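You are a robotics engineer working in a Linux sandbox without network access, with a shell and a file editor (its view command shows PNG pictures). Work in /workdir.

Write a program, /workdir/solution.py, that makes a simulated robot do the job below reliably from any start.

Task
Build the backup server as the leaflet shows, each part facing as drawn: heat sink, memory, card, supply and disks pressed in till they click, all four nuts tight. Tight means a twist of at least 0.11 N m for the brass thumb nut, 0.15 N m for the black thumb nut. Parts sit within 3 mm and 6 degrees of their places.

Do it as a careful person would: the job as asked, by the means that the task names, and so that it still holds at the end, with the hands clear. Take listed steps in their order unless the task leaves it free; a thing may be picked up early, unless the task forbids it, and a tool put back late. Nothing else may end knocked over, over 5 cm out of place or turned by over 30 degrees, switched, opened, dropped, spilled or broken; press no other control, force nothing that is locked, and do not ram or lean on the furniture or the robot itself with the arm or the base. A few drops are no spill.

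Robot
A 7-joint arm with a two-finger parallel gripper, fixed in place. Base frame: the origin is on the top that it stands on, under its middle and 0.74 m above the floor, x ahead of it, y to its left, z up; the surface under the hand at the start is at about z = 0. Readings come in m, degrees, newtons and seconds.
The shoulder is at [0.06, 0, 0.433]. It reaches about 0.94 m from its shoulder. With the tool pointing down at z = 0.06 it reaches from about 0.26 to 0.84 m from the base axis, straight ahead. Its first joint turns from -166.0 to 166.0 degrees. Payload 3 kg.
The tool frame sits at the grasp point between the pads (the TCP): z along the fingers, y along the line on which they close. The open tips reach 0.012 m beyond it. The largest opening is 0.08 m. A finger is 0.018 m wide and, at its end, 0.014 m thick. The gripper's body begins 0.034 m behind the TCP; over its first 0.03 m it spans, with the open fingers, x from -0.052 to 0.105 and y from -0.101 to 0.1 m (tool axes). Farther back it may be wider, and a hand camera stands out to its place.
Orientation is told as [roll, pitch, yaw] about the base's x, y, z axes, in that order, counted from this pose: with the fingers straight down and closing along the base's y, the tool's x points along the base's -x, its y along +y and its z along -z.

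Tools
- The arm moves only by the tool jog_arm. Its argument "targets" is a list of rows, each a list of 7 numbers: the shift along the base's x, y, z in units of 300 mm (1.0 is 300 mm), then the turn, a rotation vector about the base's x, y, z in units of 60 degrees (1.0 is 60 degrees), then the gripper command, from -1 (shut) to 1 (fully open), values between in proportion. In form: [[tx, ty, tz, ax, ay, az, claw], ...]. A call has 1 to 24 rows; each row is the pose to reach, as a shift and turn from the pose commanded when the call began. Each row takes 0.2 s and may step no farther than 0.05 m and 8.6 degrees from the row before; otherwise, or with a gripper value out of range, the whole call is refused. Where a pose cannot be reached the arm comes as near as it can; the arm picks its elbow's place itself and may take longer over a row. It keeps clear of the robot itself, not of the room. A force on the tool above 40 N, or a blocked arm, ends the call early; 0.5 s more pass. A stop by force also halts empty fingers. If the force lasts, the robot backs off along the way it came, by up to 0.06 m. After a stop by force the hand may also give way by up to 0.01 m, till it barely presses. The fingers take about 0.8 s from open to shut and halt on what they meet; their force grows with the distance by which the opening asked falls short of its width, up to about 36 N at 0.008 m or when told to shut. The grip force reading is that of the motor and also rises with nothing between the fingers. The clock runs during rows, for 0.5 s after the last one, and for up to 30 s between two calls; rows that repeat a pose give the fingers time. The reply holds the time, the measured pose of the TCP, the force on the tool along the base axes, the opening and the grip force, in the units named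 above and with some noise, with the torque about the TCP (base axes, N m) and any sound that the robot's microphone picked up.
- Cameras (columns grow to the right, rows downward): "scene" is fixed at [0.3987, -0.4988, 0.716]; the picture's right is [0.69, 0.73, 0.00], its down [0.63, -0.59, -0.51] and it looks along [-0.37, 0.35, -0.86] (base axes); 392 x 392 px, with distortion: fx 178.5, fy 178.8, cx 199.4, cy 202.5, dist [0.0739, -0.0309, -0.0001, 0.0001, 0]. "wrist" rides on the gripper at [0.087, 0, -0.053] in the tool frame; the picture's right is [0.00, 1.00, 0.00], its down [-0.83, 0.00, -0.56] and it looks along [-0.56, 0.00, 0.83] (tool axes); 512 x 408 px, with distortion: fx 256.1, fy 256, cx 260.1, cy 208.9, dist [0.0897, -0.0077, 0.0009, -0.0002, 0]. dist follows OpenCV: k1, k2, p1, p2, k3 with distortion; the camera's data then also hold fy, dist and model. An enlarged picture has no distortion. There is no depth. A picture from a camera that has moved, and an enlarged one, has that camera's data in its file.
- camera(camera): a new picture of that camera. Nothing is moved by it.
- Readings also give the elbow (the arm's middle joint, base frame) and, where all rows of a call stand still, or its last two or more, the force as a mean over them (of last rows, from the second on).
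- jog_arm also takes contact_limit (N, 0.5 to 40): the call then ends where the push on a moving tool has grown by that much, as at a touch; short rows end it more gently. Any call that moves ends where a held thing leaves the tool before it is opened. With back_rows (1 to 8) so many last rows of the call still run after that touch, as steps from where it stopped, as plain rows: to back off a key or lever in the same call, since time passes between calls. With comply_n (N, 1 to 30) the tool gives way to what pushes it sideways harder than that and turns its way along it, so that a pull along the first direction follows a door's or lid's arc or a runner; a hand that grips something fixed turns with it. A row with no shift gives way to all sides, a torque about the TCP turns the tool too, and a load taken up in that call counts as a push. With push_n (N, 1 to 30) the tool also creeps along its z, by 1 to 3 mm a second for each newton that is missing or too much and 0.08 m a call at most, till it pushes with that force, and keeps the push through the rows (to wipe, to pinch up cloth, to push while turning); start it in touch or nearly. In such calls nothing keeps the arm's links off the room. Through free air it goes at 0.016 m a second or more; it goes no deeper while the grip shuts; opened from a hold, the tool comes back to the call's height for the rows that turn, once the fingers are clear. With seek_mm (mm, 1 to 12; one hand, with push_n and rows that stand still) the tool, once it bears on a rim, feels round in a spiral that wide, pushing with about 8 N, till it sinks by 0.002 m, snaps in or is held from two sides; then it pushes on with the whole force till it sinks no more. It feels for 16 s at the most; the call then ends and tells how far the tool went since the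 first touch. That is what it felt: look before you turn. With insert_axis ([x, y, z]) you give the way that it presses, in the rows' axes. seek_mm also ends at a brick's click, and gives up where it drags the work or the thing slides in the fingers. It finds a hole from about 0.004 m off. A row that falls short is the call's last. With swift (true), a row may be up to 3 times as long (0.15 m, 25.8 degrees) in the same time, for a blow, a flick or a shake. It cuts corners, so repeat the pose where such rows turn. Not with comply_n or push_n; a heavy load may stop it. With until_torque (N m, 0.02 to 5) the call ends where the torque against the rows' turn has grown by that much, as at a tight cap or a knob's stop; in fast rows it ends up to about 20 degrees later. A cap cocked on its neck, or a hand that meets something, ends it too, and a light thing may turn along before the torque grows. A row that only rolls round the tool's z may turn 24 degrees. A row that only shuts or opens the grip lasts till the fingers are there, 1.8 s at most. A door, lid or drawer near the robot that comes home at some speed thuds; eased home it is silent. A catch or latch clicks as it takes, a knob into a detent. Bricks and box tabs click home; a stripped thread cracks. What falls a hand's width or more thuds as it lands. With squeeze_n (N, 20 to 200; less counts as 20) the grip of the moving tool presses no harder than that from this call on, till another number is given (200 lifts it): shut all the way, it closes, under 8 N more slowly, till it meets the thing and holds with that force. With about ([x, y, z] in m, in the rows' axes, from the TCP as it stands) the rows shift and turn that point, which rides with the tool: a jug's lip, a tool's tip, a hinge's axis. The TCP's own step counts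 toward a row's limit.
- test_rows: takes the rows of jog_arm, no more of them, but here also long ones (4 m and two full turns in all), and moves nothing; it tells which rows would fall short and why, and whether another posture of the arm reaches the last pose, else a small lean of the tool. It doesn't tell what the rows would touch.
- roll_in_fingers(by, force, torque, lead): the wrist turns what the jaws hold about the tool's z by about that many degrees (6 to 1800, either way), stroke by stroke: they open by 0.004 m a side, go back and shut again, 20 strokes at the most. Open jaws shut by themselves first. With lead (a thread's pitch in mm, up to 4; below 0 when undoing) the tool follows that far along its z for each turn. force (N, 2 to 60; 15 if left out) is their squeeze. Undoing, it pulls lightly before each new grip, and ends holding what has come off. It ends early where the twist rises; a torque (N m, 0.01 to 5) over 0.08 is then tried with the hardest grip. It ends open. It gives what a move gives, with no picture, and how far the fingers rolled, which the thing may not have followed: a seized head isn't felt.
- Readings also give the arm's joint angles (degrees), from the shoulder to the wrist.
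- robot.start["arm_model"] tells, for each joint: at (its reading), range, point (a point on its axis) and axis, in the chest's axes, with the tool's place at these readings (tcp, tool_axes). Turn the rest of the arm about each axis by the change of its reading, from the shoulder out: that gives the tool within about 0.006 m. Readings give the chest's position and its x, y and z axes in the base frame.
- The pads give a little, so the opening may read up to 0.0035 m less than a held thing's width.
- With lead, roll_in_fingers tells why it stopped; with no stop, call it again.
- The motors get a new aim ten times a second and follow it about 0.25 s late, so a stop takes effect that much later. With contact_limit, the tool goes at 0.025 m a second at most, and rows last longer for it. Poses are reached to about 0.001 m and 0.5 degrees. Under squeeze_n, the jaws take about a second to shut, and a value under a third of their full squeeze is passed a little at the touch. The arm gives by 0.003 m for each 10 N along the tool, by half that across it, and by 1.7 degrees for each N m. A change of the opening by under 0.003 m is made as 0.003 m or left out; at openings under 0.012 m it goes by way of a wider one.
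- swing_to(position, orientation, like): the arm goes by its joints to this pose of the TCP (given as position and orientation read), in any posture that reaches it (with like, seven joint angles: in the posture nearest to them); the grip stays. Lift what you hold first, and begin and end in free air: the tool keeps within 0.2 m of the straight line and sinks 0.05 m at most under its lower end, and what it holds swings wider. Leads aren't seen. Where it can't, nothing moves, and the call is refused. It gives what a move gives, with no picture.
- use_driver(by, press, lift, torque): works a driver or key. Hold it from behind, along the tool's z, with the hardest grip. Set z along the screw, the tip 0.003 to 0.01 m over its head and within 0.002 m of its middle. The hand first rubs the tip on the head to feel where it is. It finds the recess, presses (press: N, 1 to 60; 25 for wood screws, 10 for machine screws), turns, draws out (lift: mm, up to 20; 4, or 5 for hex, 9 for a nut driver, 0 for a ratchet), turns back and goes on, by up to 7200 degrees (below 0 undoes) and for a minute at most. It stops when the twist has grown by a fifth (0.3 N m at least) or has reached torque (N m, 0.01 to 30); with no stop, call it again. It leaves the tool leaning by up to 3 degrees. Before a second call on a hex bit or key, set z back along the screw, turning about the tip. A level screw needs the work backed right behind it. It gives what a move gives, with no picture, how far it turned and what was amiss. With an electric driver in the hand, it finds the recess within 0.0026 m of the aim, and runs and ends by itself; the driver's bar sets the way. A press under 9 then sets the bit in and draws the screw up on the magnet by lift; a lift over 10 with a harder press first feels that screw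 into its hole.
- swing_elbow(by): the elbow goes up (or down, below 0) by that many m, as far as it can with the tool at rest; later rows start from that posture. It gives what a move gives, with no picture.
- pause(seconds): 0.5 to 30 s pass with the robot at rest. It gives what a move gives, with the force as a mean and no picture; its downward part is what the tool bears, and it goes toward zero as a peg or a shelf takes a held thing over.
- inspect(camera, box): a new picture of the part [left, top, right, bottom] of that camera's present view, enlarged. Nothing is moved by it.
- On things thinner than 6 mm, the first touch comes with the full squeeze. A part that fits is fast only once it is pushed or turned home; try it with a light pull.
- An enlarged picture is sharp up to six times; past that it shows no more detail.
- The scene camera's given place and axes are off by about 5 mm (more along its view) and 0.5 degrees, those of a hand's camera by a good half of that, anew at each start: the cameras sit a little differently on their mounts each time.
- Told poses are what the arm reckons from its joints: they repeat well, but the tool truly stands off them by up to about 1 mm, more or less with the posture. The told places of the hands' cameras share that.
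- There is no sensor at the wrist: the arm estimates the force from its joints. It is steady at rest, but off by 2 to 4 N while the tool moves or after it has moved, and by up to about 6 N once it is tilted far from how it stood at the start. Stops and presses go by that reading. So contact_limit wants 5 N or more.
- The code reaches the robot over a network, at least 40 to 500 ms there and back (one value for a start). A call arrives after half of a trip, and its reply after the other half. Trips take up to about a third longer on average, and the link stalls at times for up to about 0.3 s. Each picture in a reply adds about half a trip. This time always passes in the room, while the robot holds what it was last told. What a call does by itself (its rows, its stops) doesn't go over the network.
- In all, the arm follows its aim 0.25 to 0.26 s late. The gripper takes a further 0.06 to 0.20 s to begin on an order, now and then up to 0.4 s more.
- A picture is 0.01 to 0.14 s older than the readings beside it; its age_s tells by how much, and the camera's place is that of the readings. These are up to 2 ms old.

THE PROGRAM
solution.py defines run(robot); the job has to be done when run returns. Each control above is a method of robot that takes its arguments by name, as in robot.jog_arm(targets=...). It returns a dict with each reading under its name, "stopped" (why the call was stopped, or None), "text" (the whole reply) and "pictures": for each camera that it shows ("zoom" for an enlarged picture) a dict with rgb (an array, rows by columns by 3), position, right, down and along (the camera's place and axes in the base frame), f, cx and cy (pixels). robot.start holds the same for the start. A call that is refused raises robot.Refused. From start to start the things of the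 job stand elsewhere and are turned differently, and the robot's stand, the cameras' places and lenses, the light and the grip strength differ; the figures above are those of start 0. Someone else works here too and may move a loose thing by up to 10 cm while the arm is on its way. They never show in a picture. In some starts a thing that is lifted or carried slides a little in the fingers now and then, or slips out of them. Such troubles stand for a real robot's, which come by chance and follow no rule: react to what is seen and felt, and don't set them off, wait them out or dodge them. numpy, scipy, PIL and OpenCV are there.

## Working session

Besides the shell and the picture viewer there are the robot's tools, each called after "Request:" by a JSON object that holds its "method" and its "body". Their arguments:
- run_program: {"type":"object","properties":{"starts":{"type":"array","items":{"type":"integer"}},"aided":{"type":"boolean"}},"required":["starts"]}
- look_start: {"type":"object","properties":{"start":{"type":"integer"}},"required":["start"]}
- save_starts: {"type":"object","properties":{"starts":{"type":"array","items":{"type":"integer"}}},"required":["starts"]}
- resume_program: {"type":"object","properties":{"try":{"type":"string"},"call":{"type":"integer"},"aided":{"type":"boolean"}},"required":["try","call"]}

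Start 0 reads:
time_s: 0.0
position: [0.187, -0.4605, 0.3152]
orientation: [0.0, 0.0, 0.0]
ft_force: [0.0, 0.0, 0.0]
wrist_torque: [0.0, 0.0, 0.0]
width: 0.08
grasp_force: 0.0
joint angles: [-73.5, -2.0, -1.1, 139.9, 0.0, 42.1, -74.6]
elbow: [0.079, -0.0689, 0.7521]
chest position: [0.0001, 0.0001, 0.433]
chest axes: [[1.0, 0.0, 0.0], [0.0, 1.0, 0.0], [0.0, 0.0, 1.0]]
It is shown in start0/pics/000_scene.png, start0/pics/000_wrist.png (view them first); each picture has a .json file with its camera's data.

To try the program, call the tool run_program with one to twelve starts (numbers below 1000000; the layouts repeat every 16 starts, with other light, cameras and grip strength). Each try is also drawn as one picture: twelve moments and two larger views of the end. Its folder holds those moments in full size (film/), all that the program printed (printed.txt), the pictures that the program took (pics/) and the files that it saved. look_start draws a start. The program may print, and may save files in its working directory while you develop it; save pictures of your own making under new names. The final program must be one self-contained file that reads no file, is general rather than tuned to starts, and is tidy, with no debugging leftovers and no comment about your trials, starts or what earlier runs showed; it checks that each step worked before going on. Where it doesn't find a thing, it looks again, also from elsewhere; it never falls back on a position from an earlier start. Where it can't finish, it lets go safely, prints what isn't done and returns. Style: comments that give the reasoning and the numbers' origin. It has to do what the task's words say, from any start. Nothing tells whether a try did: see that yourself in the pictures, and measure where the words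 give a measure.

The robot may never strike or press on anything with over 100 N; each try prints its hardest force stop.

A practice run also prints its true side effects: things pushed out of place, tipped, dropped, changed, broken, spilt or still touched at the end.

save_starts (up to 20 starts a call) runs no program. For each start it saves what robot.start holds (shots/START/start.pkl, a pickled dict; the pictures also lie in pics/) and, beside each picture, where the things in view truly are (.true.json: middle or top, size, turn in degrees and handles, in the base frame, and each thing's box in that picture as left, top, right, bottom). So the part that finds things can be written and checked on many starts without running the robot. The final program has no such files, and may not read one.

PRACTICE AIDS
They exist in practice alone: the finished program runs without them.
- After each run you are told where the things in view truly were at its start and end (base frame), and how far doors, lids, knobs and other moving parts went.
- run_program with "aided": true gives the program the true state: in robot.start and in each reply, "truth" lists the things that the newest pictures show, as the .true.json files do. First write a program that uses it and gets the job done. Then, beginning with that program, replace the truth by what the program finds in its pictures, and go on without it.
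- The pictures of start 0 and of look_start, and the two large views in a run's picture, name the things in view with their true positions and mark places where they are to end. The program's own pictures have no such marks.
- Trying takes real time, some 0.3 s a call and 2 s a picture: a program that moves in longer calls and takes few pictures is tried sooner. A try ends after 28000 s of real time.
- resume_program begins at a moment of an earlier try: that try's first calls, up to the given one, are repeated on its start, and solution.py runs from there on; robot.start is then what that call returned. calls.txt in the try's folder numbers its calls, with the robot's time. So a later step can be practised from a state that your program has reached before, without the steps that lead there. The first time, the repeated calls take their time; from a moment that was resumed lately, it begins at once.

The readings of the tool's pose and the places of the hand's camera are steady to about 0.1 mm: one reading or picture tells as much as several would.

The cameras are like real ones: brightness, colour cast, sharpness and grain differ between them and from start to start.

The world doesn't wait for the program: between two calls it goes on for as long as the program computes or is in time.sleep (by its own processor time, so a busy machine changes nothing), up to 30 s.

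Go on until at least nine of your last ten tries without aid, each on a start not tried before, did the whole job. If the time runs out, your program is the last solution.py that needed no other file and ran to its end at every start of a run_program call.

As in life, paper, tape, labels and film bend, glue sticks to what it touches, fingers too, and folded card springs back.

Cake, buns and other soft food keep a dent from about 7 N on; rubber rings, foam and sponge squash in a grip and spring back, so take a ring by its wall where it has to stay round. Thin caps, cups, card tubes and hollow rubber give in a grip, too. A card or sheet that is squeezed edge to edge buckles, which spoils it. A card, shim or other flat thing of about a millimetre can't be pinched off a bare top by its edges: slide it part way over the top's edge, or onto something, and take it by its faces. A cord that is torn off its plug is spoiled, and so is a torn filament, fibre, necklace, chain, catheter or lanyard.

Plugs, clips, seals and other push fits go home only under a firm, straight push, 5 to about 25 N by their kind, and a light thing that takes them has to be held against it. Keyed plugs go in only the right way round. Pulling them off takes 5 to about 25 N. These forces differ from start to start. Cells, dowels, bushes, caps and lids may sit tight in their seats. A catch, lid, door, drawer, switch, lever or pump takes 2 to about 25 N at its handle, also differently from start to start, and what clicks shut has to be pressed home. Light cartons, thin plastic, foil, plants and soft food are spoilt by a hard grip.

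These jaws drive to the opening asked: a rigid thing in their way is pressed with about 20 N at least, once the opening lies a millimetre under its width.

```bash
cd /workdir; ls -laR . | head -50; cat start0/pics/*.json; nproc; free -g; python3 -c "import cv2, scipy, numpy; print(cv2.__version__, scipy.__version__, numpy.__version__)"
```

```text
.:
total 16
drwxr-xr-x  4 agent agent 4096 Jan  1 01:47 .
drwxr-xr-x 22 root  root  4096 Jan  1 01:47 ..
drwxr-xr-x  2 agent agent 4096 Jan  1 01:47 pics
drwxr-xr-x  3 agent agent 4096 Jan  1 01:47 start0

./pics:
total 8
drwxr-xr-x 2 agent agent 4096 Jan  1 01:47 .
drwxr-xr-x 4 agent agent 4096 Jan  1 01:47 ..

./start0:
total 12
drwxr-xr-x 3 agent agent 4096 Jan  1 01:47 .
drwxr-xr-x 4 agent agent 4096 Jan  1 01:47 ..
drwxr-xr-x 2 agent agent 4096 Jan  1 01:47 pics

./start0/pics:
total 540
drwxr-xr-x 2 agent agent   4096 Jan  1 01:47 .
drwxr-xr-x 3 agent agent   4096 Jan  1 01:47 ..
-rw-r--r-- 1 agent agent    274 Jan  1  1970 000_scene.json
-rw-r--r-- 1 agent agent 257422 Jan  1  1970 000_scene.png
-rw-r--r-- 1 agent agent    272 Jan  1  1970 000_wrist.json
-rw-r--r-- 1 agent agent 278194 Jan  1  1970 000_wrist.png
{"position": [0.3987, -0.4988, 0.716], "right": [0.6866, 0.727, 0.0], "down": [0.6268, -0.592, -0.5066], "along": [-0.3683, 0.3478, -0.8622], "f": 178.5, "cx": 199.4, "cy": 202.5, "fy": 178.8, "dist": [0.0739, -0.0309, -0.0001, 0.0001, 0], "model": "radial", "age_s": 0.027}{"position": [0.0997, -0.4609, 0.3693], "right": [0.0009, 1.0, 0.001], "down": [0.827, -0.0013, 0.5623], "along": [0.5623, 0.0003, -0.827], "f": 256.1, "cx": 260.1, "cy": 208.9, "fy": 256.0, "dist": [0.0897, -0.0077, 0.0009, -0.0002, 0], "model": "radial", "age_s": 0.048}2
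               total        used        free      shared  buff/cache   available
Mem:               3           0           3           0           0           3
Swap:              0           0           0
4.12.0 1.16.1 2.3.5
```

View /workdir/start0/pics/000_scene.png

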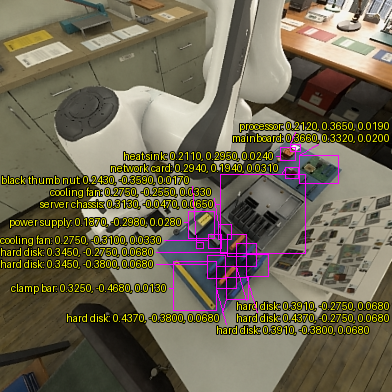

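View /workdir/start0/pics/000_wrist.png

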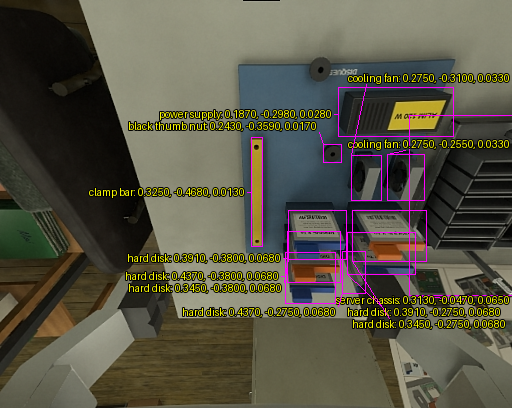

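Request:
{"method": "save_starts", "body": {"starts": [0,1,2,3,4,5,6,7,8,9,10,11,12,13,14,15]}}

```text
shots/0: start.pkl, pics/000_scene.true.json, pics/000_wrist.true.json
shots/1: start.pkl, pics/000_scene.true.json, pics/000_wrist.true.json
shots/2: start.pkl, pics/000_scene.true.json, pics/000_wrist.true.json
shots/3: start.pkl, pics/000_scene.true.json, pics/000_wrist.true.json
shots/4: start.pkl, pics/000_scene.true.json, pics/000_wrist.true.json
shots/5: start.pkl, pics/000_scene.true.json, pics/000_wrist.true.json
shots/6: start.pkl, pics/000_scene.true.json, pics/000_wrist.true.json
shots/7: start.pkl, pics/000_scene.true.json, pics/000_wrist.true.json
shots/8: start.pkl, pics/000_scene.true.json, pics/000_wrist.true.json
shots/9: start.pkl, pics/000_scene.true.json, pics/000_wrist.true.json
shots/10: start.pkl, pics/000_scene.true.json, pics/000_wrist.true.json
shots/11: start.pkl, pics/000_scene.true.json, pics/000_wrist.true.json
shots/12: start.pkl, pics/000_scene.true.json, pics/000_wrist.true.json
shots/13: start.pkl, pics/000_scene.true.json, pics/000_wrist.true.json
shots/14: start.pkl, pics/000_scene.true.json, pics/000_wrist.true.json
shots/15: start.pkl, pics/000_scene.true.json, pics/000_wrist.true.json
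```

Request:
{"method": "look_start", "body": {"start": 1}}

```text
time_s: 0.0
position: [0.4704, -0.1187, 0.2954]
orientation: [0.0, 0.0, 0.0]
ft_force: [0.0, 0.0, 0.0]
wrist_torque: [0.0, 0.0, 0.0]
width: 0.08
grasp_force: 0.1
joint angles: [25.4, -10.1, -42.6, 149.9, -11.1, 38.1, -8.1]
elbow: [0.0881, -0.049, 0.7549]
chest position: [-0.0, -0.0, 0.4329]
chest axes: [[1.0, 0.0, 0.0], [0.0, 1.0, 0.0], [0.0, 0.0, 1.0]]
pictures: runs/002_start1/pics/000_scene.png, runs/002_start1/pics/000_wrist.png
```

```bash
cd /workdir; cat shots/0/pics/000_scene.true.json; echo; cat shots/0/pics/000_wrist.true.json; echo; ls -la shots/0/pics; python3 -c "
import pickle
s=pickle.load(open('shots/0/start.pkl','rb'))
for k,v in s.items():
    if k=='pictures':
        for c,p in v.items():
            print(c,{a:(b if a!='rgb' else b.shape) for a,b in p.items()})
    else: print(k,v)
"
```

```text
{"time_s": 0.0, "things": [{"name": "server chassis", "centre": [0.313, -0.047, 0.065], "size": [0.31, 0.219, 0.131], "yaw": -90.0, "tilt": 0, "foot_top_z": [0.0, 0.131], "box": [220, 174, 305, 253]}, {"name": "mainboard", "centre": [0.366, 0.332, 0.02], "size": [0.13, 0.125, 0.023], "yaw": -91.0, "tilt": 0, "foot_top_z": [0.008, 0.031], "box": [299, 155, 338, 183]}, {"name": "processor", "centre": [0.212, 0.365, 0.019], "size": [0.034, 0.034, 0.006], "yaw": -91.0, "tilt": 0, "foot_top_z": [0.016, 0.022], "box": [290, 144, 300, 151]}, {"name": "cooling fan", "centre": [0.275, -0.255, 0.033], "size": [0.015, 0.05, 0.05], "yaw": -90.0, "tilt": 0, "foot_top_z": [0.008, 0.058], "box": [218, 224, 231, 239]}, {"name": "cooling fan", "centre": [0.275, -0.31, 0.033], "size": [0.015, 0.05, 0.05], "yaw": -90.0, "tilt": 0, "foot_top_z": [0.008, 0.058], "box": [208, 234, 221, 248]}, {"name": "clamp bar",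 "centre": [0.325, -0.468, 0.013], "size": [0.016, 0.202, 0.01], "yaw": -90.0, "tilt": 0, "foot_top_z": [0.008, 0.018], "box": [173, 261, 216, 310]}, {"name": "heat sink", "centre": [0.211, 0.295, 0.024], "size": [0.046, 0.046, 0.032], "yaw": -91.0, "tilt": 0, "foot_top_z": [0.008, 0.04], "box": [280, 147, 295, 160]}, {"name": "network card", "centre": [0.294, 0.194, 0.031], "size": [0.014, 0.044, 0.046], "yaw": -91.0, "tilt": 0, "foot_top_z": [0.008, 0.054], "box": [285, 167, 298, 178]}, {"name": "power supply", "centre": [0.187, -0.298, 0.028], "size": [0.11, 0.044, 0.04], "yaw": -90.0, "tilt": 0, "foot_top_z": [0.008, 0.048], "box": [188, 211, 214, 238]}, {"name": "hard disk", "centre": [0.391, -0.275, 0.068], "size": [0.07, 0.012, 0.12], "yaw": -90.0, "tilt": 0, "foot_top_z": [0.008, 0.128], "box": [236, 243, 256, 266]}, {"name": "hard disk", "centre": [0.345, -0.275, 0.068], "size": [0.07, 0.012, 0.12], "yaw": -90.0, "tilt": 0, "foot_top_z": [0.008, 0.128], "box": [227, 234, 246, 256]}, {"name": "hard disk", "centre": [0.437, -0.275, 0.068], "size": [0.07, 0.012, 0.12], "yaw": -90.0, "tilt": 0, "foot_top_z": [0.008, 0.128], "box": [246, 254, 268, 276]}, {"name": "hard disk", "centre": [0.437, -0.38, 0.068], "size": [0.07, 0.012, 0.12], "yaw": -90.0, "tilt": 0, "foot_top_z": [0.008, 0.128], "box": [226, 277, 248, 299]}, {"name": "hard disk", "centre": [0.391, -0.38, 0.068], "size": [0.07, 0.012, 0.12], "yaw": -90.0, "tilt": 0, "foot_top_z": [0.008, 0.128], "box": [216, 266, 236, 288]}, {"name": "hard disk", "centre": [0.345, -0.38, 0.068], "size": [0.07, 0.012, 0.12], "yaw": -90.0, "tilt": 0, "foot_top_z": [0.008, 0.128], "box": [207, 255, 225, 278]}, {"name": "black thumb nut", "centre": [0.243, -0.359, 0.017], "size": [0.023, 0.022, 0.018], "yaw": -136.0, "tilt": 0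, "foot_top_z": [0.008, 0.026], "box": [196, 242, 203, 248]}]}
{"time_s": 0.0, "things": [{"name": "server chassis", "centre": [0.313, -0.047, 0.065], "size": [0.31, 0.219, 0.131], "yaw": -90.0, "tilt": 0, "foot_top_z": [0.0, 0.131], "box": [409, 115, 530, 295]}, {"name": "mainboard", "centre": [0.366, 0.332, 0.02], "size": [0.13, 0.125, 0.023], "yaw": -91.0, "tilt": 0, "foot_top_z": [0.008, 0.031]}, {"name": "processor", "centre": [0.212, 0.365, 0.019], "size": [0.034, 0.034, 0.006], "yaw": -91.0, "tilt": 0, "foot_top_z": [0.016, 0.022]}, {"name": "cooling fan", "centre": [0.275, -0.255, 0.033], "size": [0.015, 0.05, 0.05], "yaw": -90.0, "tilt": 0, "foot_top_z": [0.008, 0.058], "box": [387, 154, 424, 200]}, {"name": "cooling fan", "centre": [0.275, -0.31, 0.033], "size": [0.015, 0.05, 0.05], "yaw": -90.0, "tilt": 0, "foot_top_z": [0.008, 0.058], "box": [351, 155, 381, 200]}, {"name": "clamp bar", "centre": [0.325, -0.468, 0.013], "size": [0.016, 0.202, 0.01], "yaw": -90.0, "tilt": 0, "foot_top_z": [0.008, 0.018], "box": [251, 137, 262, 246]}, {"name": "heat sink", "centre": [0.211, 0.295, 0.024], "size": [0.046, 0.046, 0.032], "yaw": -91.0, "tilt": 0, "foot_top_z": [0.008, 0.04]}, {"name": "network card", "centre": [0.294, 0.194, 0.031], "size": [0.014, 0.044, 0.046], "yaw": -91.0, "tilt": 0, "foot_top_z": [0.008, 0.054]}, {"name": "power supply", "centre": [0.187, -0.298, 0.028], "size": [0.11, 0.044, 0.04], "yaw": -90.0, "tilt": 0, "foot_top_z": [0.008, 0.048], "box": [338, 87, 453, 136]}, {"name": "hard disk", "centre": [0.391, -0.275, 0.068], "size": [0.07, 0.012, 0.12], "yaw": -90.0, "tilt": 0, "foot_top_z": [0.008, 0.128], "box": [347, 232, 415, 274]}, {"name": "hard disk", "centre": [0.345, -0.275, 0.068], "size": [0.07, 0.012, 0.12], "yaw": -90.0, "tilt": 0, "foot_top_z":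 [0.008, 0.128], "box": [352, 210, 426, 261]}, {"name": "hard disk", "centre": [0.437, -0.275, 0.068], "size": [0.07, 0.012, 0.12], "yaw": -90.0, "tilt": 0, "foot_top_z": [0.008, 0.128], "box": [342, 251, 365, 293]}, {"name": "hard disk", "centre": [0.437, -0.38, 0.068], "size": [0.07, 0.012, 0.12], "yaw": -90.0, "tilt": 0, "foot_top_z": [0.008, 0.128], "box": [285, 252, 335, 303]}, {"name": "hard disk", "centre": [0.391, -0.38, 0.068], "size": [0.07, 0.012, 0.12], "yaw": -90.0, "tilt": 0, "foot_top_z": [0.008, 0.128], "box": [287, 231, 340, 282]}, {"name": "hard disk", "centre": [0.345, -0.38, 0.068], "size": [0.07, 0.012, 0.12], "yaw": -90.0, "tilt": 0, "foot_top_z": [0.008, 0.128], "box": [288, 210, 346, 259]}, {"name": "black thumb nut", "centre": [0.243, -0.359, 0.017], "size": [0.023, 0.022, 0.018], "yaw": -136.0, "tilt": 0, "foot_top_z": [0.008, 0.026], "box": [323, 144, 341, 162]}]}
total 520
drwxr-xr-x 2 agent agent   4096 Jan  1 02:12 .
drwxr-xr-x 3 agent agent   4096 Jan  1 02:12 ..
-rw-r--r-- 1 agent agent    274 Jan  1  1970 000_scene.json
-rw-r--r-- 1 agent agent 236997 Jan  1  1970 000_scene.png
-rw-r--r-- 1 agent agent   2768 Jan  1  1970 000_scene.true.json
-rw-r--r-- 1 agent agent    272 Jan  1  1970 000_wrist.json
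-rw-r--r-- 1 agent agent 267557 Jan  1  1970 000_wrist.png
-rw-r--r-- 1 agent agent   2651 Jan  1  1970 000_wrist.true.json
stopped None
text time_s: 0.0
position: [0.187, -0.4605, 0.3152]
orientation: [0.0, 0.0, 0.0]
ft_force: [0.0, 0.0, 0.0]
wrist_torque: [0.0, 0.0, 0.0]
width: 0.08
grasp_force: 0.0
joint angles: [-73.5, -2.0, -1.1, 139.9, 0.0, 42.1, -74.6]
elbow: [0.079, -0.0689, 0.7521]
chest position: [0.0001, 0.0001, 0.433]
chest axes: [[1.0, 0.0, 0.0], [0.0, 1.0, 0.0], [0.0, 0.0, 1.0]]
time_s 0.0
position [0.187, -0.4605, 0.3152]
orientation [0.0, 0.0, 0.0]
ft_force [0.0, 0.0, 0.0]
wrist_torque [0.0, 0.0, 0.0]
width 0.08
grasp_force 0.0
joint angles [-73.5, -2.0, -1.1, 139.9, 0.0, 42.1, -74.6]
elbow [0.079, -0.0689, 0.7521]
chest position [0.0001, 0.0001, 0.433]
chest axes [[1.0, 0.0, 0.0], [0.0, 1.0, 0.0], [0.0, 0.0, 1.0]]
scene {'position': array([ 0.3987, -0.4988,  0.716 ]), 'right': array([0.6866, 0.727 , 0.    ]), 'down': array([ 0.6268, -0.592 , -0.5066]), 'along': array([-0.3683,  0.3478, -0.8622]), 'f': 178.5, 'cx': 199.4, 'cy': 202.5, 'fy': 178.8, 'dist': array([ 0.0739, -0.0309, -0.0001,  0.0001,  0.    ]), 'model': 'radial', 'age_s': 0.027, 'rgb': (392, 392, 3)}
wrist {'position': array([ 0.0997, -0.4609,  0.3693]), 'right': array([9.e-04, 1.e+00, 1.e-03]), 'down': array([ 0.827 , -0.0013,  0.5623]), 'along': array([ 5.623e-01,  3.000e-04, -8.270e-01]), 'f': 256.1, 'cx': 260.1, 'cy': 208.9, 'fy': 256.0, 'dist': array([ 0.0897, -0.0077,  0.0009, -0.0002,  0.    ]), 'model': 'radial', 'age_s': 0.048, 'rgb': (408, 512, 3)}
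arm_model {'at': [-73.52, -2.05, -1.09, 139.95, -0.05, 42.11, -74.58], 'range': [[-164.0, 164.0], [-99.0, 99.0], [-164.0, 164.0], [6.0, 174.0], [-164.0, 164.0], [-33.0, 179.0], [-209.0, 119.0]], 'point': [[0.06, 0.0, 0.0], [0.06, 0.0, 0.0], [0.0568, 0.0108, 0.3158], [0.0787, -0.0687, 0.3188], [0.1634, -0.3758, 0.0892], [0.1634, -0.3758, 0.0892], [0.1869, -0.4607, -0.0178]], 'axis': [[0.0, 0.0, 1.0], [0.9589, 0.2838, 0.0], [-0.0101, 0.0343, 0.9994], [0.9641, 0.2655, 0.0007], [0.1785, -0.6463, -0.7419], [0.964, 0.2661, 0.0001], [0.0001, 0.0001, -1.0]], 'slides': [False, False, False, False, False, False, False], 'tcp': [0.1869, -0.4607, -0.1178], 'tool_axes': [[-1.0, -0.0002, -0.0001], [-0.0002, 1.0, 0.0001], [0.0001, 0.0001, -1.0]]}
```

View /workdir/runs/002_start1/pics/000_scene.png

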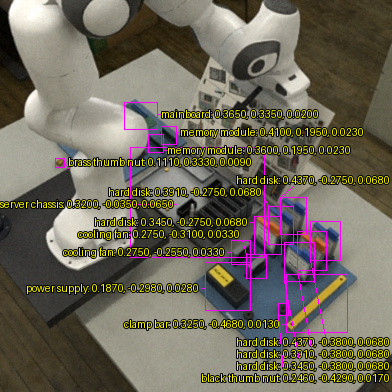

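View /workdir/runs/002_start1/pics/000_wrist.png

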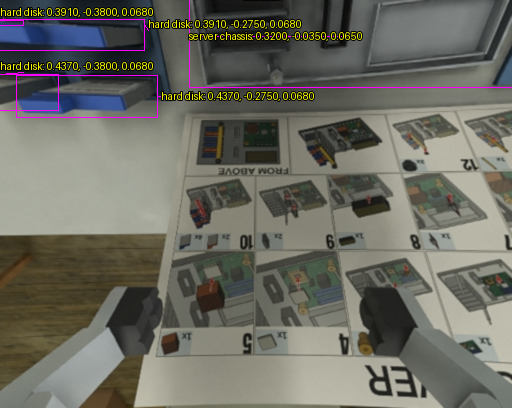

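```bash
cd /workdir; python3 -c "
import json,pickle,collections
D=collections.defaultdict(list)
for s in range(16):
    seen=set()
    st=pickle.load(open(f'shots/{s}/start.pkl','rb'))
    print(s,st['position'],st['orientation'],st['joint angles'],st['chest position'],st['pictures']['scene']['position'],st['pictures']['scene']['f'],st['pictures']['scene']['rgb'].shape,st['pictures']['wrist']['f'],st['pictures']['wrist']['rgb'].shape, st['pictures']['wrist']['position']-st['position'],st['pictures']['wrist']['along'])
    for c in ['scene','wrist']:
        for t in json.load(open(f'shots/{s}/pics/000_{c}.true.json'))['things']:
            k=(t['name'],tuple(t['centre']))
            if k in seen: continue
            seen.add(k)
            D[t['name']].append((s,t['centre'],t['yaw'],t['size'],t['foot_top_z'],{k:v for k,v in t.items() if k not in ['name','centre','yaw','size','foot_top_z','box','tilt']}))
for n,v in D.items():
    print(n,v[0][3],v[0][4])
    for x in v:
        if n=='hard disk' and x[0]>3: continue
        print('  ',x[0],x[1],x[2],x[5] or '', x[3] if x[3]!=v[0][3] else '')
"
```

```text
0 [0.187, -0.4605, 0.3152] [0.0, 0.0, 0.0] [-73.5, -2.0, -1.1, 139.9, 0.0, 42.1, -74.6] [0.0001, 0.0001, 0.433] [ 0.3987 -0.4988  0.716 ] 178.5 (392, 392, 3) 256.1 (408, 512, 3) [-0.0873 -0.0004  0.0541] [ 5.623e-01  3.000e-04 -8.270e-01]
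1 [0.4704, -0.1187, 0.2954] [0.0, 0.0, 0.0] [25.4, -10.1, -42.6, 149.9, -11.1, 38.1, -8.1] [-0.0, -0.0, 0.4329] [-0.2943 -0.7406  1.1806] 529.0 (392, 392, 3) 256.1 (408, 512, 3) [-0.086   0.0001  0.0549] [ 0.563  -0.0011 -0.8265]
2 [0.4207, -0.2413, 0.3136] [0.0, 0.0, 0.0] [-31.8, -8.8, -2.0, 148.1, -0.5, 40.7, -33.4] [0.0, -0.0001, 0.4329] [0.0301 0.6446 0.8848] 405.7 (392, 392, 3) 256.1 (408, 512, 3) [-0.0866 -0.0007  0.0548] [ 5.619e-01  2.000e-04 -8.272e-01]
3 [0.4764, 0.0913, 0.2905] [0.0, 0.1, -0.1] [9.9, -7.0, 2.5, 150.4, 0.6, 36.7, 12.0] [-0.0001, -0.0, 0.4329] [-0.0563 -0.7975  0.7134] 423.7 (392, 392, 3) 256.1 (408, 512, 3) [-8.63e-02  1.00e-04  5.51e-02] [ 5.591e-01  3.000e-04 -8.291e-01]
4 [0.2044, -0.4042, 0.3028] [0.0, 0.0, 0.0] [-70.1, -8.2, -0.3, 149.5, -0.1, 38.8, -70.3] [0.0, -0.0, 0.4332] [-0.0821  0.7699  0.7393] 399.3 (392, 392, 3) 256.1 (408, 512, 3) [-0.0862 -0.0003  0.0549] [ 5.628e-01 -5.000e-04 -8.267e-01]
5 [0.228, -0.3673, 0.2896] [0.0, 0.0, 0.0] [-65.2, -10.5, -0.2, 154.5, -0.1, 36.0, -65.4] [0.0, -0.0001, 0.4331] [-0.1855  0.7035  0.6716] 356.1 (392, 392, 3) 256.1 (408, 512, 3) [-8.55e-02  1.00e-04  5.50e-02] [ 5.624e-01 -4.000e-04 -8.269e-01]
6 [0.4291, 0.2264, 0.3586] [0.0, 0.0, 0.0] [29.8, -14.0, 1.7, 145.8, 0.5, 48.3, 31.1] [-0.0, -0.0, 0.433] [0.022  0.7564 0.837 ] 377.4 (392, 392, 3) 256.1 (408, 512, 3) [-8.62e-02 -1.00e-04  5.46e-02] [ 5.605e-01  1.000e-04 -8.281e-01]
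7 [0.4978, -0.0413, 0.3399] [0.0, 0.0, 0.0] [4.5, -11.1, -9.9, 145.7, -2.7, 45.3, -3.4] [-0.0, -0.0001, 0.433] [-0.0928  0.6468  0.8715] 363.1 (392, 392, 3) 256.1 (408, 512, 3) [-0.086  -0.0005  0.0554] [ 5.611e-01  5.000e-04 -8.278e-01]
8 [0.4192, -0.2454, 0.3575] [-0.1, 0.0, -0.1] [14.2, -20.1, -48.3, 144.9, -19.5, 50.4, -19.5] [-0.0, 0.0001, 0.4329] [-0.4609 -0.4789  0.646 ] 401.5 (392, 392, 3) 256.1 (408, 512, 3) [-0.0863 -0.0002  0.0549] [ 0.5624 -0.0019 -0.8269]
9 [0.2991, -0.3876, 0.2526] [0.0, 0.1, 0.0] [-56.4, 2.8, -1.9, 145.9, 0.1, 31.4, -58.4] [-0.0, -0.0002, 0.433] [-0.197  -0.6419  0.8561] 469.2 (392, 392, 3) 256.1 (408, 512, 3) [-0.086   0.0002  0.0549] [ 0.5626 -0.0013 -0.8268]
10 [0.4699, 0.0116, 0.3019] [0.0, 0.1, 0.1] [1.0, -11.2, 0.6, 152.9, 0.2, 38.4, 1.4] [0.0002, 0.0, 0.4331] [-0.0114  0.6798  0.8482] 374.0 (392, 392, 3) 256.1 (408, 512, 3) [-0.0859  0.0002  0.0553] [ 0.5609 -0.     -0.8279]
11 [0.4769, 0.0889, 0.332] [0.0, 0.1, 0.0] [9.8, -12.3, 2.2, 148.5, 0.7, 43.9, 11.5] [-0.0, -0.0001, 0.433] [-0.0284 -0.6326  0.9229] 410.8 (392, 392, 3) 256.1 (408, 512, 3) [-0.0861 -0.0004  0.0555] [ 5.599e-01  2.000e-04 -8.285e-01]
12 [0.3603, -0.3308, 0.3367] [0.0, 0.0, 0.0] [-47.8, -9.4, 0.0, 144.6, 0.0, 44.8, -47.8] [0.0001, 0.0001, 0.433] [-0.0024 -0.7107  0.7298] 444.2 (392, 392, 3) 256.1 (408, 512, 3) [-0.0868  0.0002  0.055 ] [ 5.634e-01  2.000e-04 -8.263e-01]
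13 [0.1578, -0.3965, 0.2882] [0.0, 0.0, 0.0] [-75.4, -9.6, -0.8, 153.8, -0.2, 35.8, -76.0] [0.0, -0.0, 0.433] [-0.2661  0.9248  1.0484] 529.0 (392, 392, 3) 256.1 (408, 512, 3) [-0.0859  0.0002  0.055 ] [ 5.624e-01 -4.000e-04 -8.269e-01]
14 [0.3506, -0.369, 0.273] [0.0, 0.0, 0.0] [-50.6, 1.9, -1.2, 142.9, 0.0, 35.2, -51.8] [-0.0, -0.0, 0.433] [-0.0484 -0.7118  0.8345] 450.8 (392, 392, 3) 256.1 (408, 512, 3) [-8.68e-02  1.00e-04  5.50e-02] [ 0.5608  0.0022 -0.8279]
15 [0.4742, 0.1031, 0.2957] [0.0, 0.0, 0.0] [11.5, -7.7, 2.5, 150.2, 0.6, 37.4, 13.6] [0.0, 0.0, 0.433] [-0.0037  0.8155  0.7501] 394.0 (392, 392, 3) 256.1 (408, 512, 3) [-0.0866 -0.0005  0.0547] [ 0.5625 -0.0012 -0.8268]
server chassis [0.31, 0.219, 0.131] [0.0, 0.131]
   0 [0.313, -0.047, 0.065] -90.0  
   1 [0.32, -0.035, 0.065] -87.0  
   2 [0.319, 0.002, 0.065] -93.0  
   3 [0.298, -0.046, 0.065] -90.0  
   4 [0.276, 0.01, 0.065] -90.0  
   5 [0.32, -0.042, 0.065] -94.0  
   6 [0.314, 0.056, 0.065] -93.0  
   7 [0.276, 0.013, 0.065] -91.0  
   8 [0.349, -0.105, 0.065] -135.0  
   9 [0.263, -0.053, 0.065] -89.0  
   10 [0.32, 0.015, 0.065] -85.0  
   11 [0.337, -0.055, 0.065] -91.0  
   12 [0.323, 0.054, 0.065] -92.0  
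   13 [0.271, -0.001, 0.065] -87.0  
   14 [0.273, 0.022, 0.065] -89.0  
   15 [0.314, 0.064, 0.065] -92.0  
mainboard [0.13, 0.125, 0.023] [0.008, 0.031]
   0 [0.366, 0.332, 0.02] -91.0  
   1 [0.365, 0.335, 0.02] -90.0  
   2 [0.365, 0.385, 0.02] -90.0  
   3 [0.353, 0.343, 0.02] -89.0  
   4 [0.315, 0.385, 0.02] -90.0  
   5 [0.365, 0.335, 0.02] -90.0  
   6 [0.366, 0.439, 0.02] -90.0  
   7 [0.315, 0.385, 0.02] -90.0  
   8 [0.636, 0.12, 0.02] -135.0  
   9 [0.315, 0.335, 0.02] -90.0  
   10 [0.365, 0.385, 0.02] -90.0  
   11 [0.363, 0.345, 0.02] -89.0  
   12 [0.365, 0.435, 0.02] -90.0  
   13 [0.315, 0.391, 0.02] -91.0  
   14 [0.315, 0.385, 0.02] -90.0  
   15 [0.365, 0.435, 0.02] -90.0  
processor [0.034, 0.034, 0.006] [0.016, 0.022]
   0 [0.212, 0.365, 0.019] -91.0  
   2 [0.21, 0.415, 0.019] -90.0  
   3 [0.197, 0.369, 0.019] -89.0  
   4 [0.16, 0.415, 0.019] -90.0  
   5 [0.21, 0.365, 0.019] -90.0  
   6 [0.21, 0.468, 0.019] -90.0  
   7 [0.16, 0.415, 0.019] -90.0  
   8 [0.548, 0.251, 0.019] -135.0  
   10 [0.21, 0.415, 0.019] -90.0  
   12 [0.21, 0.465, 0.019] -90.0  
   13 [0.16, 0.425, 0.019] -91.0  
   15 [0.21, 0.465, 0.019] -90.0  
cooling fan [0.015, 0.05, 0.05] [0.008, 0.058]
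   0 [0.275, -0.255, 0.033] -90.0  
   0 [0.275, -0.31, 0.033] -90.0  
   1 [0.275, -0.255, 0.033] -90.0  
   1 [0.275, -0.31, 0.033] -90.0  
   2 [0.275, -0.205, 0.033] -90.0  
   2 [0.275, -0.26, 0.033] -90.0  
   3 [0.275, -0.255, 0.033] -90.0  
   3 [0.275, -0.31, 0.033] -90.0  
   4 [0.225, -0.205, 0.033] -90.0  
   4 [0.245, -0.345, 0.033] -64.0  
   5 [0.275, -0.255, 0.033] -90.0  
   5 [0.275, -0.31, 0.033] -90.0  
   6 [0.275, -0.155, 0.033] -90.0  
   6 [0.275, -0.21, 0.033] -90.0  
   7 [0.225, -0.205, 0.033] -90.0  
   7 [0.263, -0.351, 0.033] 13.0  
   8 [0.156, -0.233, 0.033] -135.0  
   8 [0.072, -0.33, 0.033] -170.0  
   9 [0.236, -0.391, 0.033] -137.0  
   9 [0.225, -0.31, 0.033] -90.0  
   10 [0.3, -0.352, 0.033] 105.0  
   10 [0.275, -0.299, 0.033] -70.0  
   11 [0.302, -0.287, 0.033] 60.0  
   11 [0.286, -0.384, 0.033] -108.0  
   12 [0.275, -0.155, 0.033] -90.0  
   12 [0.273, -0.237, 0.033] 73.0  
   13 [0.225, -0.205, 0.033] -90.0  
   13 [0.263, -0.312, 0.033] 177.0  
   14 [0.225, -0.205, 0.033] -90.0  
   14 [0.246, -0.295, 0.033] 127.0  
   15 [0.275, -0.155, 0.033] -90.0  
   15 [0.275, -0.21, 0.033] -90.0  
clamp bar [0.016, 0.202, 0.01] [0.008, 0.018]
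   0 [0.325, -0.468, 0.013] -90.0  
   1 [0.325, -0.468, 0.013] -90.0  
   2 [0.396, -0.408, 0.013] -101.0  
   3 [0.325, -0.468, 0.013] -90.0  
   4 [0.275, -0.418, 0.013] -90.0  
   5 [0.388, -0.468, 0.013] -93.0  
   6 [0.368, -0.366, 0.013] 79.0  
   7 [0.275, -0.418, 0.013] -90.0  
   8 [0.04, -0.419, 0.013] -135.0  
   9 [0.275, -0.468, 0.013] -90.0  
   10 [0.325, -0.418, 0.013] -90.0  
   11 [0.355, -0.471, 0.013] -96.0  
   12 [0.325, -0.368, 0.013] -90.0  
   13 [0.275, -0.418, 0.013] -90.0  
   14 [0.262, -0.427, 0.013] -103.0  
   15 [0.325, -0.368, 0.013] -90.0  
heat sink [0.046, 0.046, 0.032] [0.008, 0.04]
   0 [0.211, 0.295, 0.024] -91.0  
   2 [0.21, 0.345, 0.024] -90.0  
   3 [0.199, 0.299, 0.024] -89.0  
   4 [0.052, 0.283, 0.016] 89.0  
   5 [0.21, 0.295, 0.024] -90.0  
   6 [0.211, 0.398, 0.024] -90.0  
   7 [0.16, 0.345, 0.024] -90.0  
   8 [0.498, 0.202, 0.024] -135.0  
   10 [0.21, 0.345, 0.024] -90.0  
   11 [0.209, 0.304, 0.024] -89.0  
   13 [0.159, 0.355, 0.024] -91.0  
   14 [0.018, 0.345, 0.016] 143.0  
   15 [0.087, 0.349, 0.016] 102.0  
network card [0.014, 0.044, 0.046] [0.008, 0.054]
   0 [0.294, 0.194, 0.031] -91.0  
   2 [0.295, 0.245, 0.031] -90.0  
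   3 [0.286, 0.201, 0.031] -89.0  
   4 [0.245, 0.245, 0.031] -90.0  
   5 [0.295, 0.195, 0.031] -90.0  
   6 [0.297, 0.298, 0.031] -90.0  
   7 [0.245, 0.245, 0.031] -90.0  
   8 [0.488, 0.071, 0.031] -135.0  
   9 [0.245, 0.195, 0.031] -90.0  
   10 [0.295, 0.245, 0.031] -90.0  
   11 [0.295, 0.205, 0.031] -89.0  
   12 [0.295, 0.295, 0.031] -90.0  
   13 [0.241, 0.253, 0.031] -91.0  
   14 [0.245, 0.245, 0.031] -90.0  
   15 [0.295, 0.295, 0.031] -90.0  
power supply [0.11, 0.044, 0.04] [0.008, 0.048]
   0 [0.187, -0.298, 0.028] -90.0  
   1 [0.187, -0.298, 0.028] -90.0  
   2 [0.187, -0.248, 0.028] -90.0  
   3 [0.187, -0.298, 0.028] -90.0  
   4 [0.137, -0.248, 0.028] -90.0  
   5 [0.187, -0.298, 0.028] -90.0  
   6 [0.187, -0.198, 0.028] -90.0  
   7 [0.06, -0.343, 0.026] -12.0  
   8 [0.063, -0.202, 0.028] -135.0  
   9 [0.137, -0.298, 0.028] -90.0  
   10 [0.187, -0.248, 0.028] -90.0  
   11 [0.187, -0.298, 0.028] -90.0  
   12 [0.187, -0.198, 0.028] -90.0  
   13 [0.137, -0.248, 0.028] -90.0  
   14 [0.137, -0.248, 0.028] -90.0  
   15 [0.187, -0.198, 0.028] -90.0  
hard disk [0.07, 0.012, 0.12] [0.008, 0.128]
   0 [0.391, -0.275, 0.068] -90.0  
   0 [0.345, -0.275, 0.068] -90.0  
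   0 [0.437, -0.275, 0.068] -90.0  
   0 [0.437, -0.38, 0.068] -90.0  
   0 [0.391, -0.38, 0.068] -90.0  
   0 [0.345, -0.38, 0.068] -90.0  
   1 [0.391, -0.275, 0.068] -90.0  
   1 [0.345, -0.275, 0.068] -90.0  
   1 [0.437, -0.275, 0.068] -90.0  
   1 [0.437, -0.38, 0.068] -90.0  
   1 [0.391, -0.38, 0.068] -90.0  
   1 [0.345, -0.38, 0.068] -90.0  
   2 [0.391, -0.225, 0.068] -90.0  
   2 [0.345, -0.225, 0.068] -90.0  
   2 [0.437, -0.225, 0.068] -90.0  
   3 [0.391, -0.275, 0.068] -90.0  
   3 [0.345, -0.275, 0.068] -90.0  
   3 [0.437, -0.275, 0.068] -90.0  
black thumb nut [0.023, 0.022, 0.018] [0.008, 0.026]
   0 [0.243, -0.359, 0.017] -136.0  
   1 [0.246, -0.429, 0.017] -148.0  
brass thumb nut [0.018, 0.017, 0.022] [0.0, 0.017]
   1 [0.111, 0.333, 0.009] -69.0  
   2 [0.104, 0.244, 0.009] -39.0  
   2 [0.205, 0.23, 0.019] -90.0  
   3 [0.195, 0.234, 0.019] -89.0  
   3 [0.197, 0.184, 0.019] -89.0  
   4 [0.155, 0.28, 0.019] -90.0  
   4 [0.155, 0.23, 0.019] -90.0  
   5 [0.113, 0.349, 0.009] 108.0  
   5 [0.111, 0.242, 0.009] -139.0  
   6 [0.112, 0.279, 0.009] -104.0  
   6 [0.207, 0.283, 0.019] -90.0  
   7 [0.089, 0.408, 0.012] -67.0  
   7 [0.155, 0.23, 0.019] -90.0  
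   9 [0.052, 0.321, 0.009] -16.0  
   10 [0.088, 0.299, 0.009] 80.0  
   10 [0.205, 0.23, 0.019] -90.0  
   11 [0.204, 0.239, 0.019] -89.0  
   11 [0.205, 0.189, 0.019] -89.0  
   12 [0.205, 0.33, 0.019] -90.0  
   12 [0.205, 0.28, 0.019] -90.0  
   13 [0.04, 0.312, 0.009] -70.0  
   13 [0.151, 0.241, 0.019] -91.0  
   15 [0.205, 0.33, 0.019] -90.0  
   15 [0.099, 0.288, 0.009] 110.0  
memory module [0.068, 0.004, 0.03] [0.008, 0.038]
   1 [0.41, 0.195, 0.023] -90.0  
   1 [0.36, 0.195, 0.023] -90.0  
   2 [0.41, 0.245, 0.023] -90.0  
   2 [0.36, 0.245, 0.023] -90.0  
   3 [0.401, 0.204, 0.023] -89.0  
   3 [0.351, 0.203, 0.023] -89.0  
   4 [0.36, 0.245, 0.023] -90.0  
   4 [0.31, 0.245, 0.023] -90.0  
   5 [0.41, 0.195, 0.023] -90.0  
   5 [0.36, 0.195, 0.023] -90.0  
   6 [0.412, 0.299, 0.023] -90.0  
   6 [0.362, 0.299, 0.023] -90.0  
   7 [0.36, 0.245, 0.023] -90.0  
   7 [0.31, 0.245, 0.023] -90.0  
   8 [0.569, -0.01, 0.023] -135.0  
   8 [0.534, 0.025, 0.023] -135.0  
   9 [0.36, 0.195, 0.023] -90.0  
   9 [0.31, 0.195, 0.023] -90.0  
   10 [0.41, 0.245, 0.023] -90.0  
   10 [0.36, 0.245, 0.023] -90.0  
   11 [0.41, 0.206, 0.023] -89.0  
   11 [0.36, 0.205, 0.023] -89.0  
   12 [0.41, 0.295, 0.023] -90.0  
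   12 [0.36, 0.295, 0.023] -90.0  
   13 [0.356, 0.25, 0.023] -91.0  
   13 [0.306, 0.252, 0.023] -91.0  
   14 [0.36, 0.245, 0.023] -90.0  
   14 [0.31, 0.245, 0.023] -90.0  
   15 [0.41, 0.295, 0.023] -90.0  
   15 [0.36, 0.295, 0.023] -90.0  
```

```bash
cd /workdir; python3 -c "
from PIL import Image
W=Image.new('RGB',(392*4,392*4))
for s in range(16):
    W.paste(Image.open(f'shots/{s}/pics/000_scene.png').resize((392,392)),(392*(s%4),392*(s//4)))
W.save('pics/all_scene.png')
W=Image.new('RGB',(512*4,408*4))
for s in range(16):
    W.paste(Image.open(f'shots/{s}/pics/000_wrist.png'),(512*(s%4),408*(s//4)))
W.save('pics/all_wrist.png')
"
```

```text
(no output)
```

View /workdir/pics/all_wrist.png

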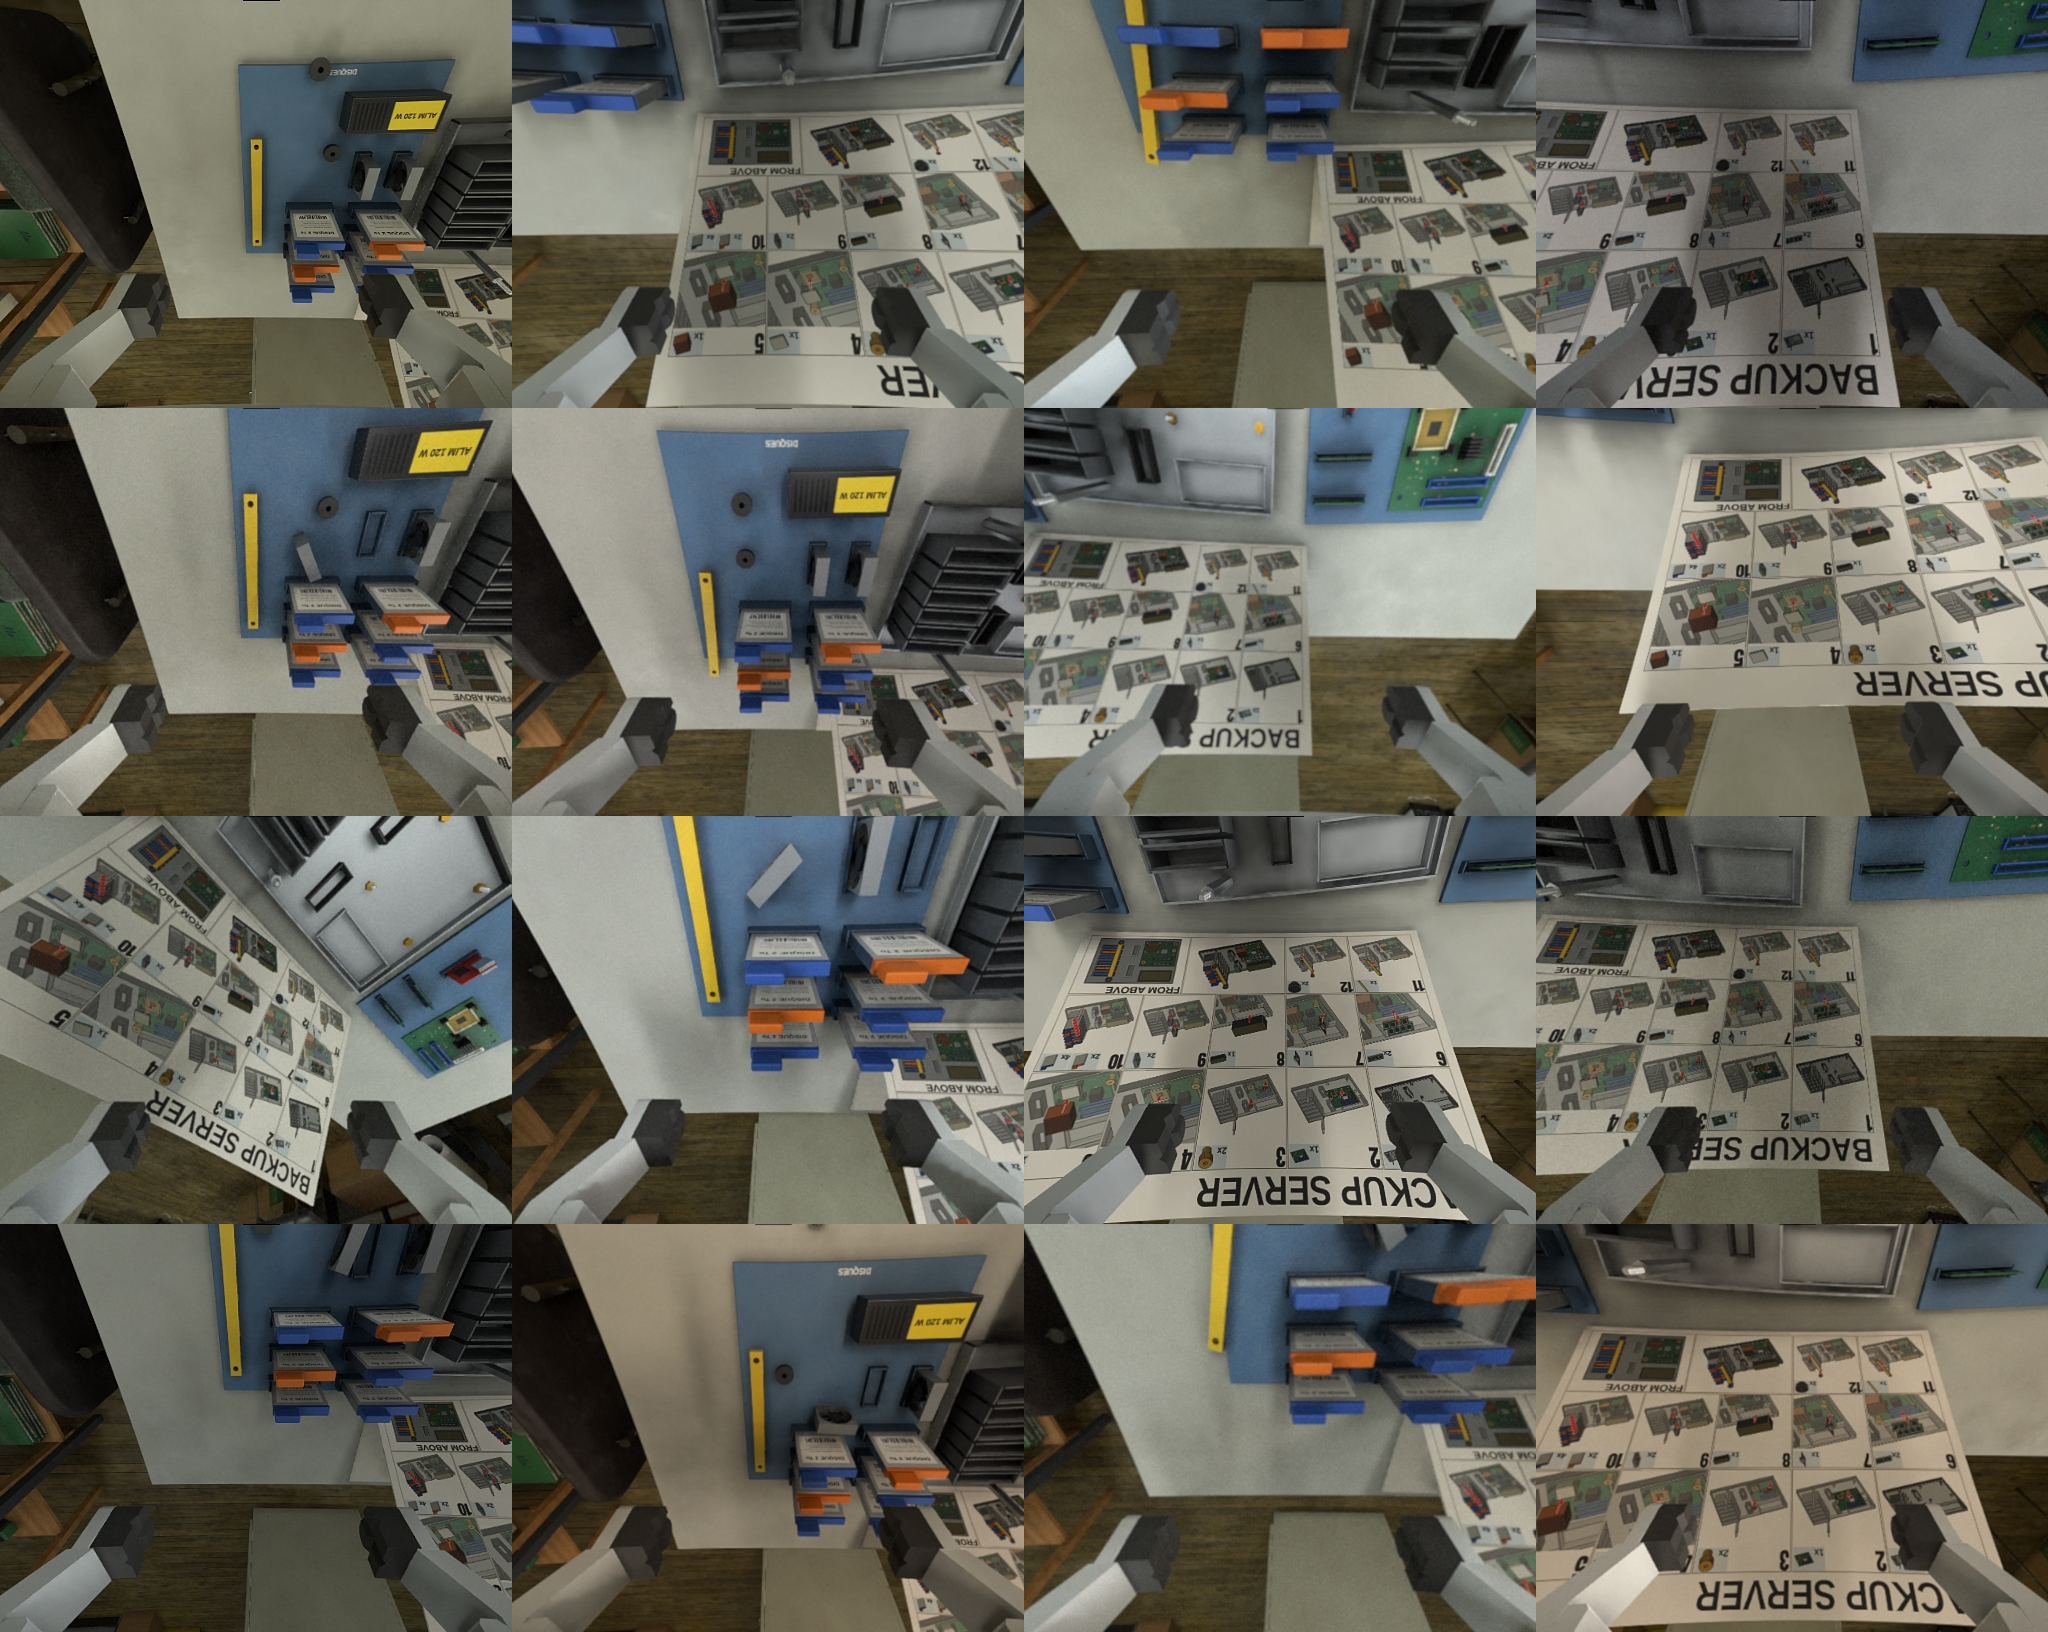

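```bash
mkdir -p /workdir/dev && cd /workdir && cat > dev/base.py <<'EOF'
import numpy as np, cv2, pickle, math
from scipy.spatial.transform import Rotation as Rot
R0 = np.diag([-1.0, 1.0, -1.0])
def ori2R(o): return Rot.from_euler('xyz', o, degrees=True).as_matrix() @ R0
def R2ori(R): return Rot.from_matrix(R @ R0).as_euler('xyz', degrees=True)
def Rz(a): return Rot.from_euler('z', a, degrees=True).as_matrix()
class Arm:
    def __init__(s, robot):
        s.r = robot; s.last = robot.start
        s.p = np.array(robot.start['position'], float); s.R = ori2R(robot.start['orientation']); s.claw = 1.0; s.n=0
    def rows(s, p, R, step=0.045, astep=8.0):
        d = np.asarray(p) - s.p; rv = Rot.from_matrix(R @ s.R.T).as_rotvec(degrees=True)
        n = max(1, int(math.ceil(max(np.linalg.norm(d) / step, np.linalg.norm(rv) / astep))))
        return d, rv, n
    def move(s, p, R=None, step=0.045, astep=8.0, hold=1, **kw):
        R = s.R if R is None else R
        while True:
            d, rv, n = s.rows(p, R, step, astep)
            k = min(n, 24 - hold)
            rows = [list(d * i / n / 0.3) + list(rv * i / n / 60) + [s.claw] for i in range(1, k + 1)]
            rows += [rows[-1]] * hold
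            s.last = s.r.jog_arm(targets=[[float(x) for x in r] for r in rows], **kw)
            if s.last['stopped']:
                s.p = np.array(s.last['position']); s.R = ori2R(s.last['orientation']); return s.last
            s.p = s.p + d * k / n; s.R = Rot.from_rotvec(rv * k / n, degrees=True).as_matrix() @ s.R
            if k == n: return s.last
    def shot(s, name, box=None, cam='wrist'):
        r = s.r.camera(camera=cam) if box is None else s.r.inspect(camera=cam, box=box)
        pic = r['pictures'][cam if box is None else 'zoom']
        cv2.imwrite(name + '.png', pic['rgb'][:, :, ::-1])
        pickle.dump({k: v for k, v in r.items()}, open(name + '.pkl', 'wb'))
        return pic
EOF
cat dev/base.py > solution.py; cat >> solution.py <<'EOF'
def run(robot):
    a = Arm(robot)
    R = ori2R([0, 20, 0])
    for i,(x, y) in enumerate([(0.70, 0.12), (0.70,-0.08),(0.56,-0.08),(0.56,0.12)]):
        r = a.move([x, y, 0.25], R)
        print(r['text'], list(r.keys()), list(r['pictures']) if r.get('pictures') else None)
        a.shot(f'leaf{i}')
    p=a.shot('z0', [100,100,270,236]); print({k:(v if k!='rgb' else v.shape) for k,v in p.items()})
    p=a.shot('z1', [100,100,185,168]); print({k:(v if k!='rgb' else v.shape) for k,v in p.items()})
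    p=a.shot('z2', [0,0,512,408]); print({k:(v if k!='rgb' else v.shape) for k,v in p.items()})
    p=a.shot('z3', [100,100,400,150]); print({k:(v if k!='rgb' else v.shape) for k,v in p.items()})
    p=a.shot('z4', [100,100,200,200]); print({k:(v if k!='rgb' else v.shape) for k,v in p.items()})
    print(robot.inspect(camera='wrist',box=[100,100,200,200])['text'])
EOF
```

```text
(no output)
```

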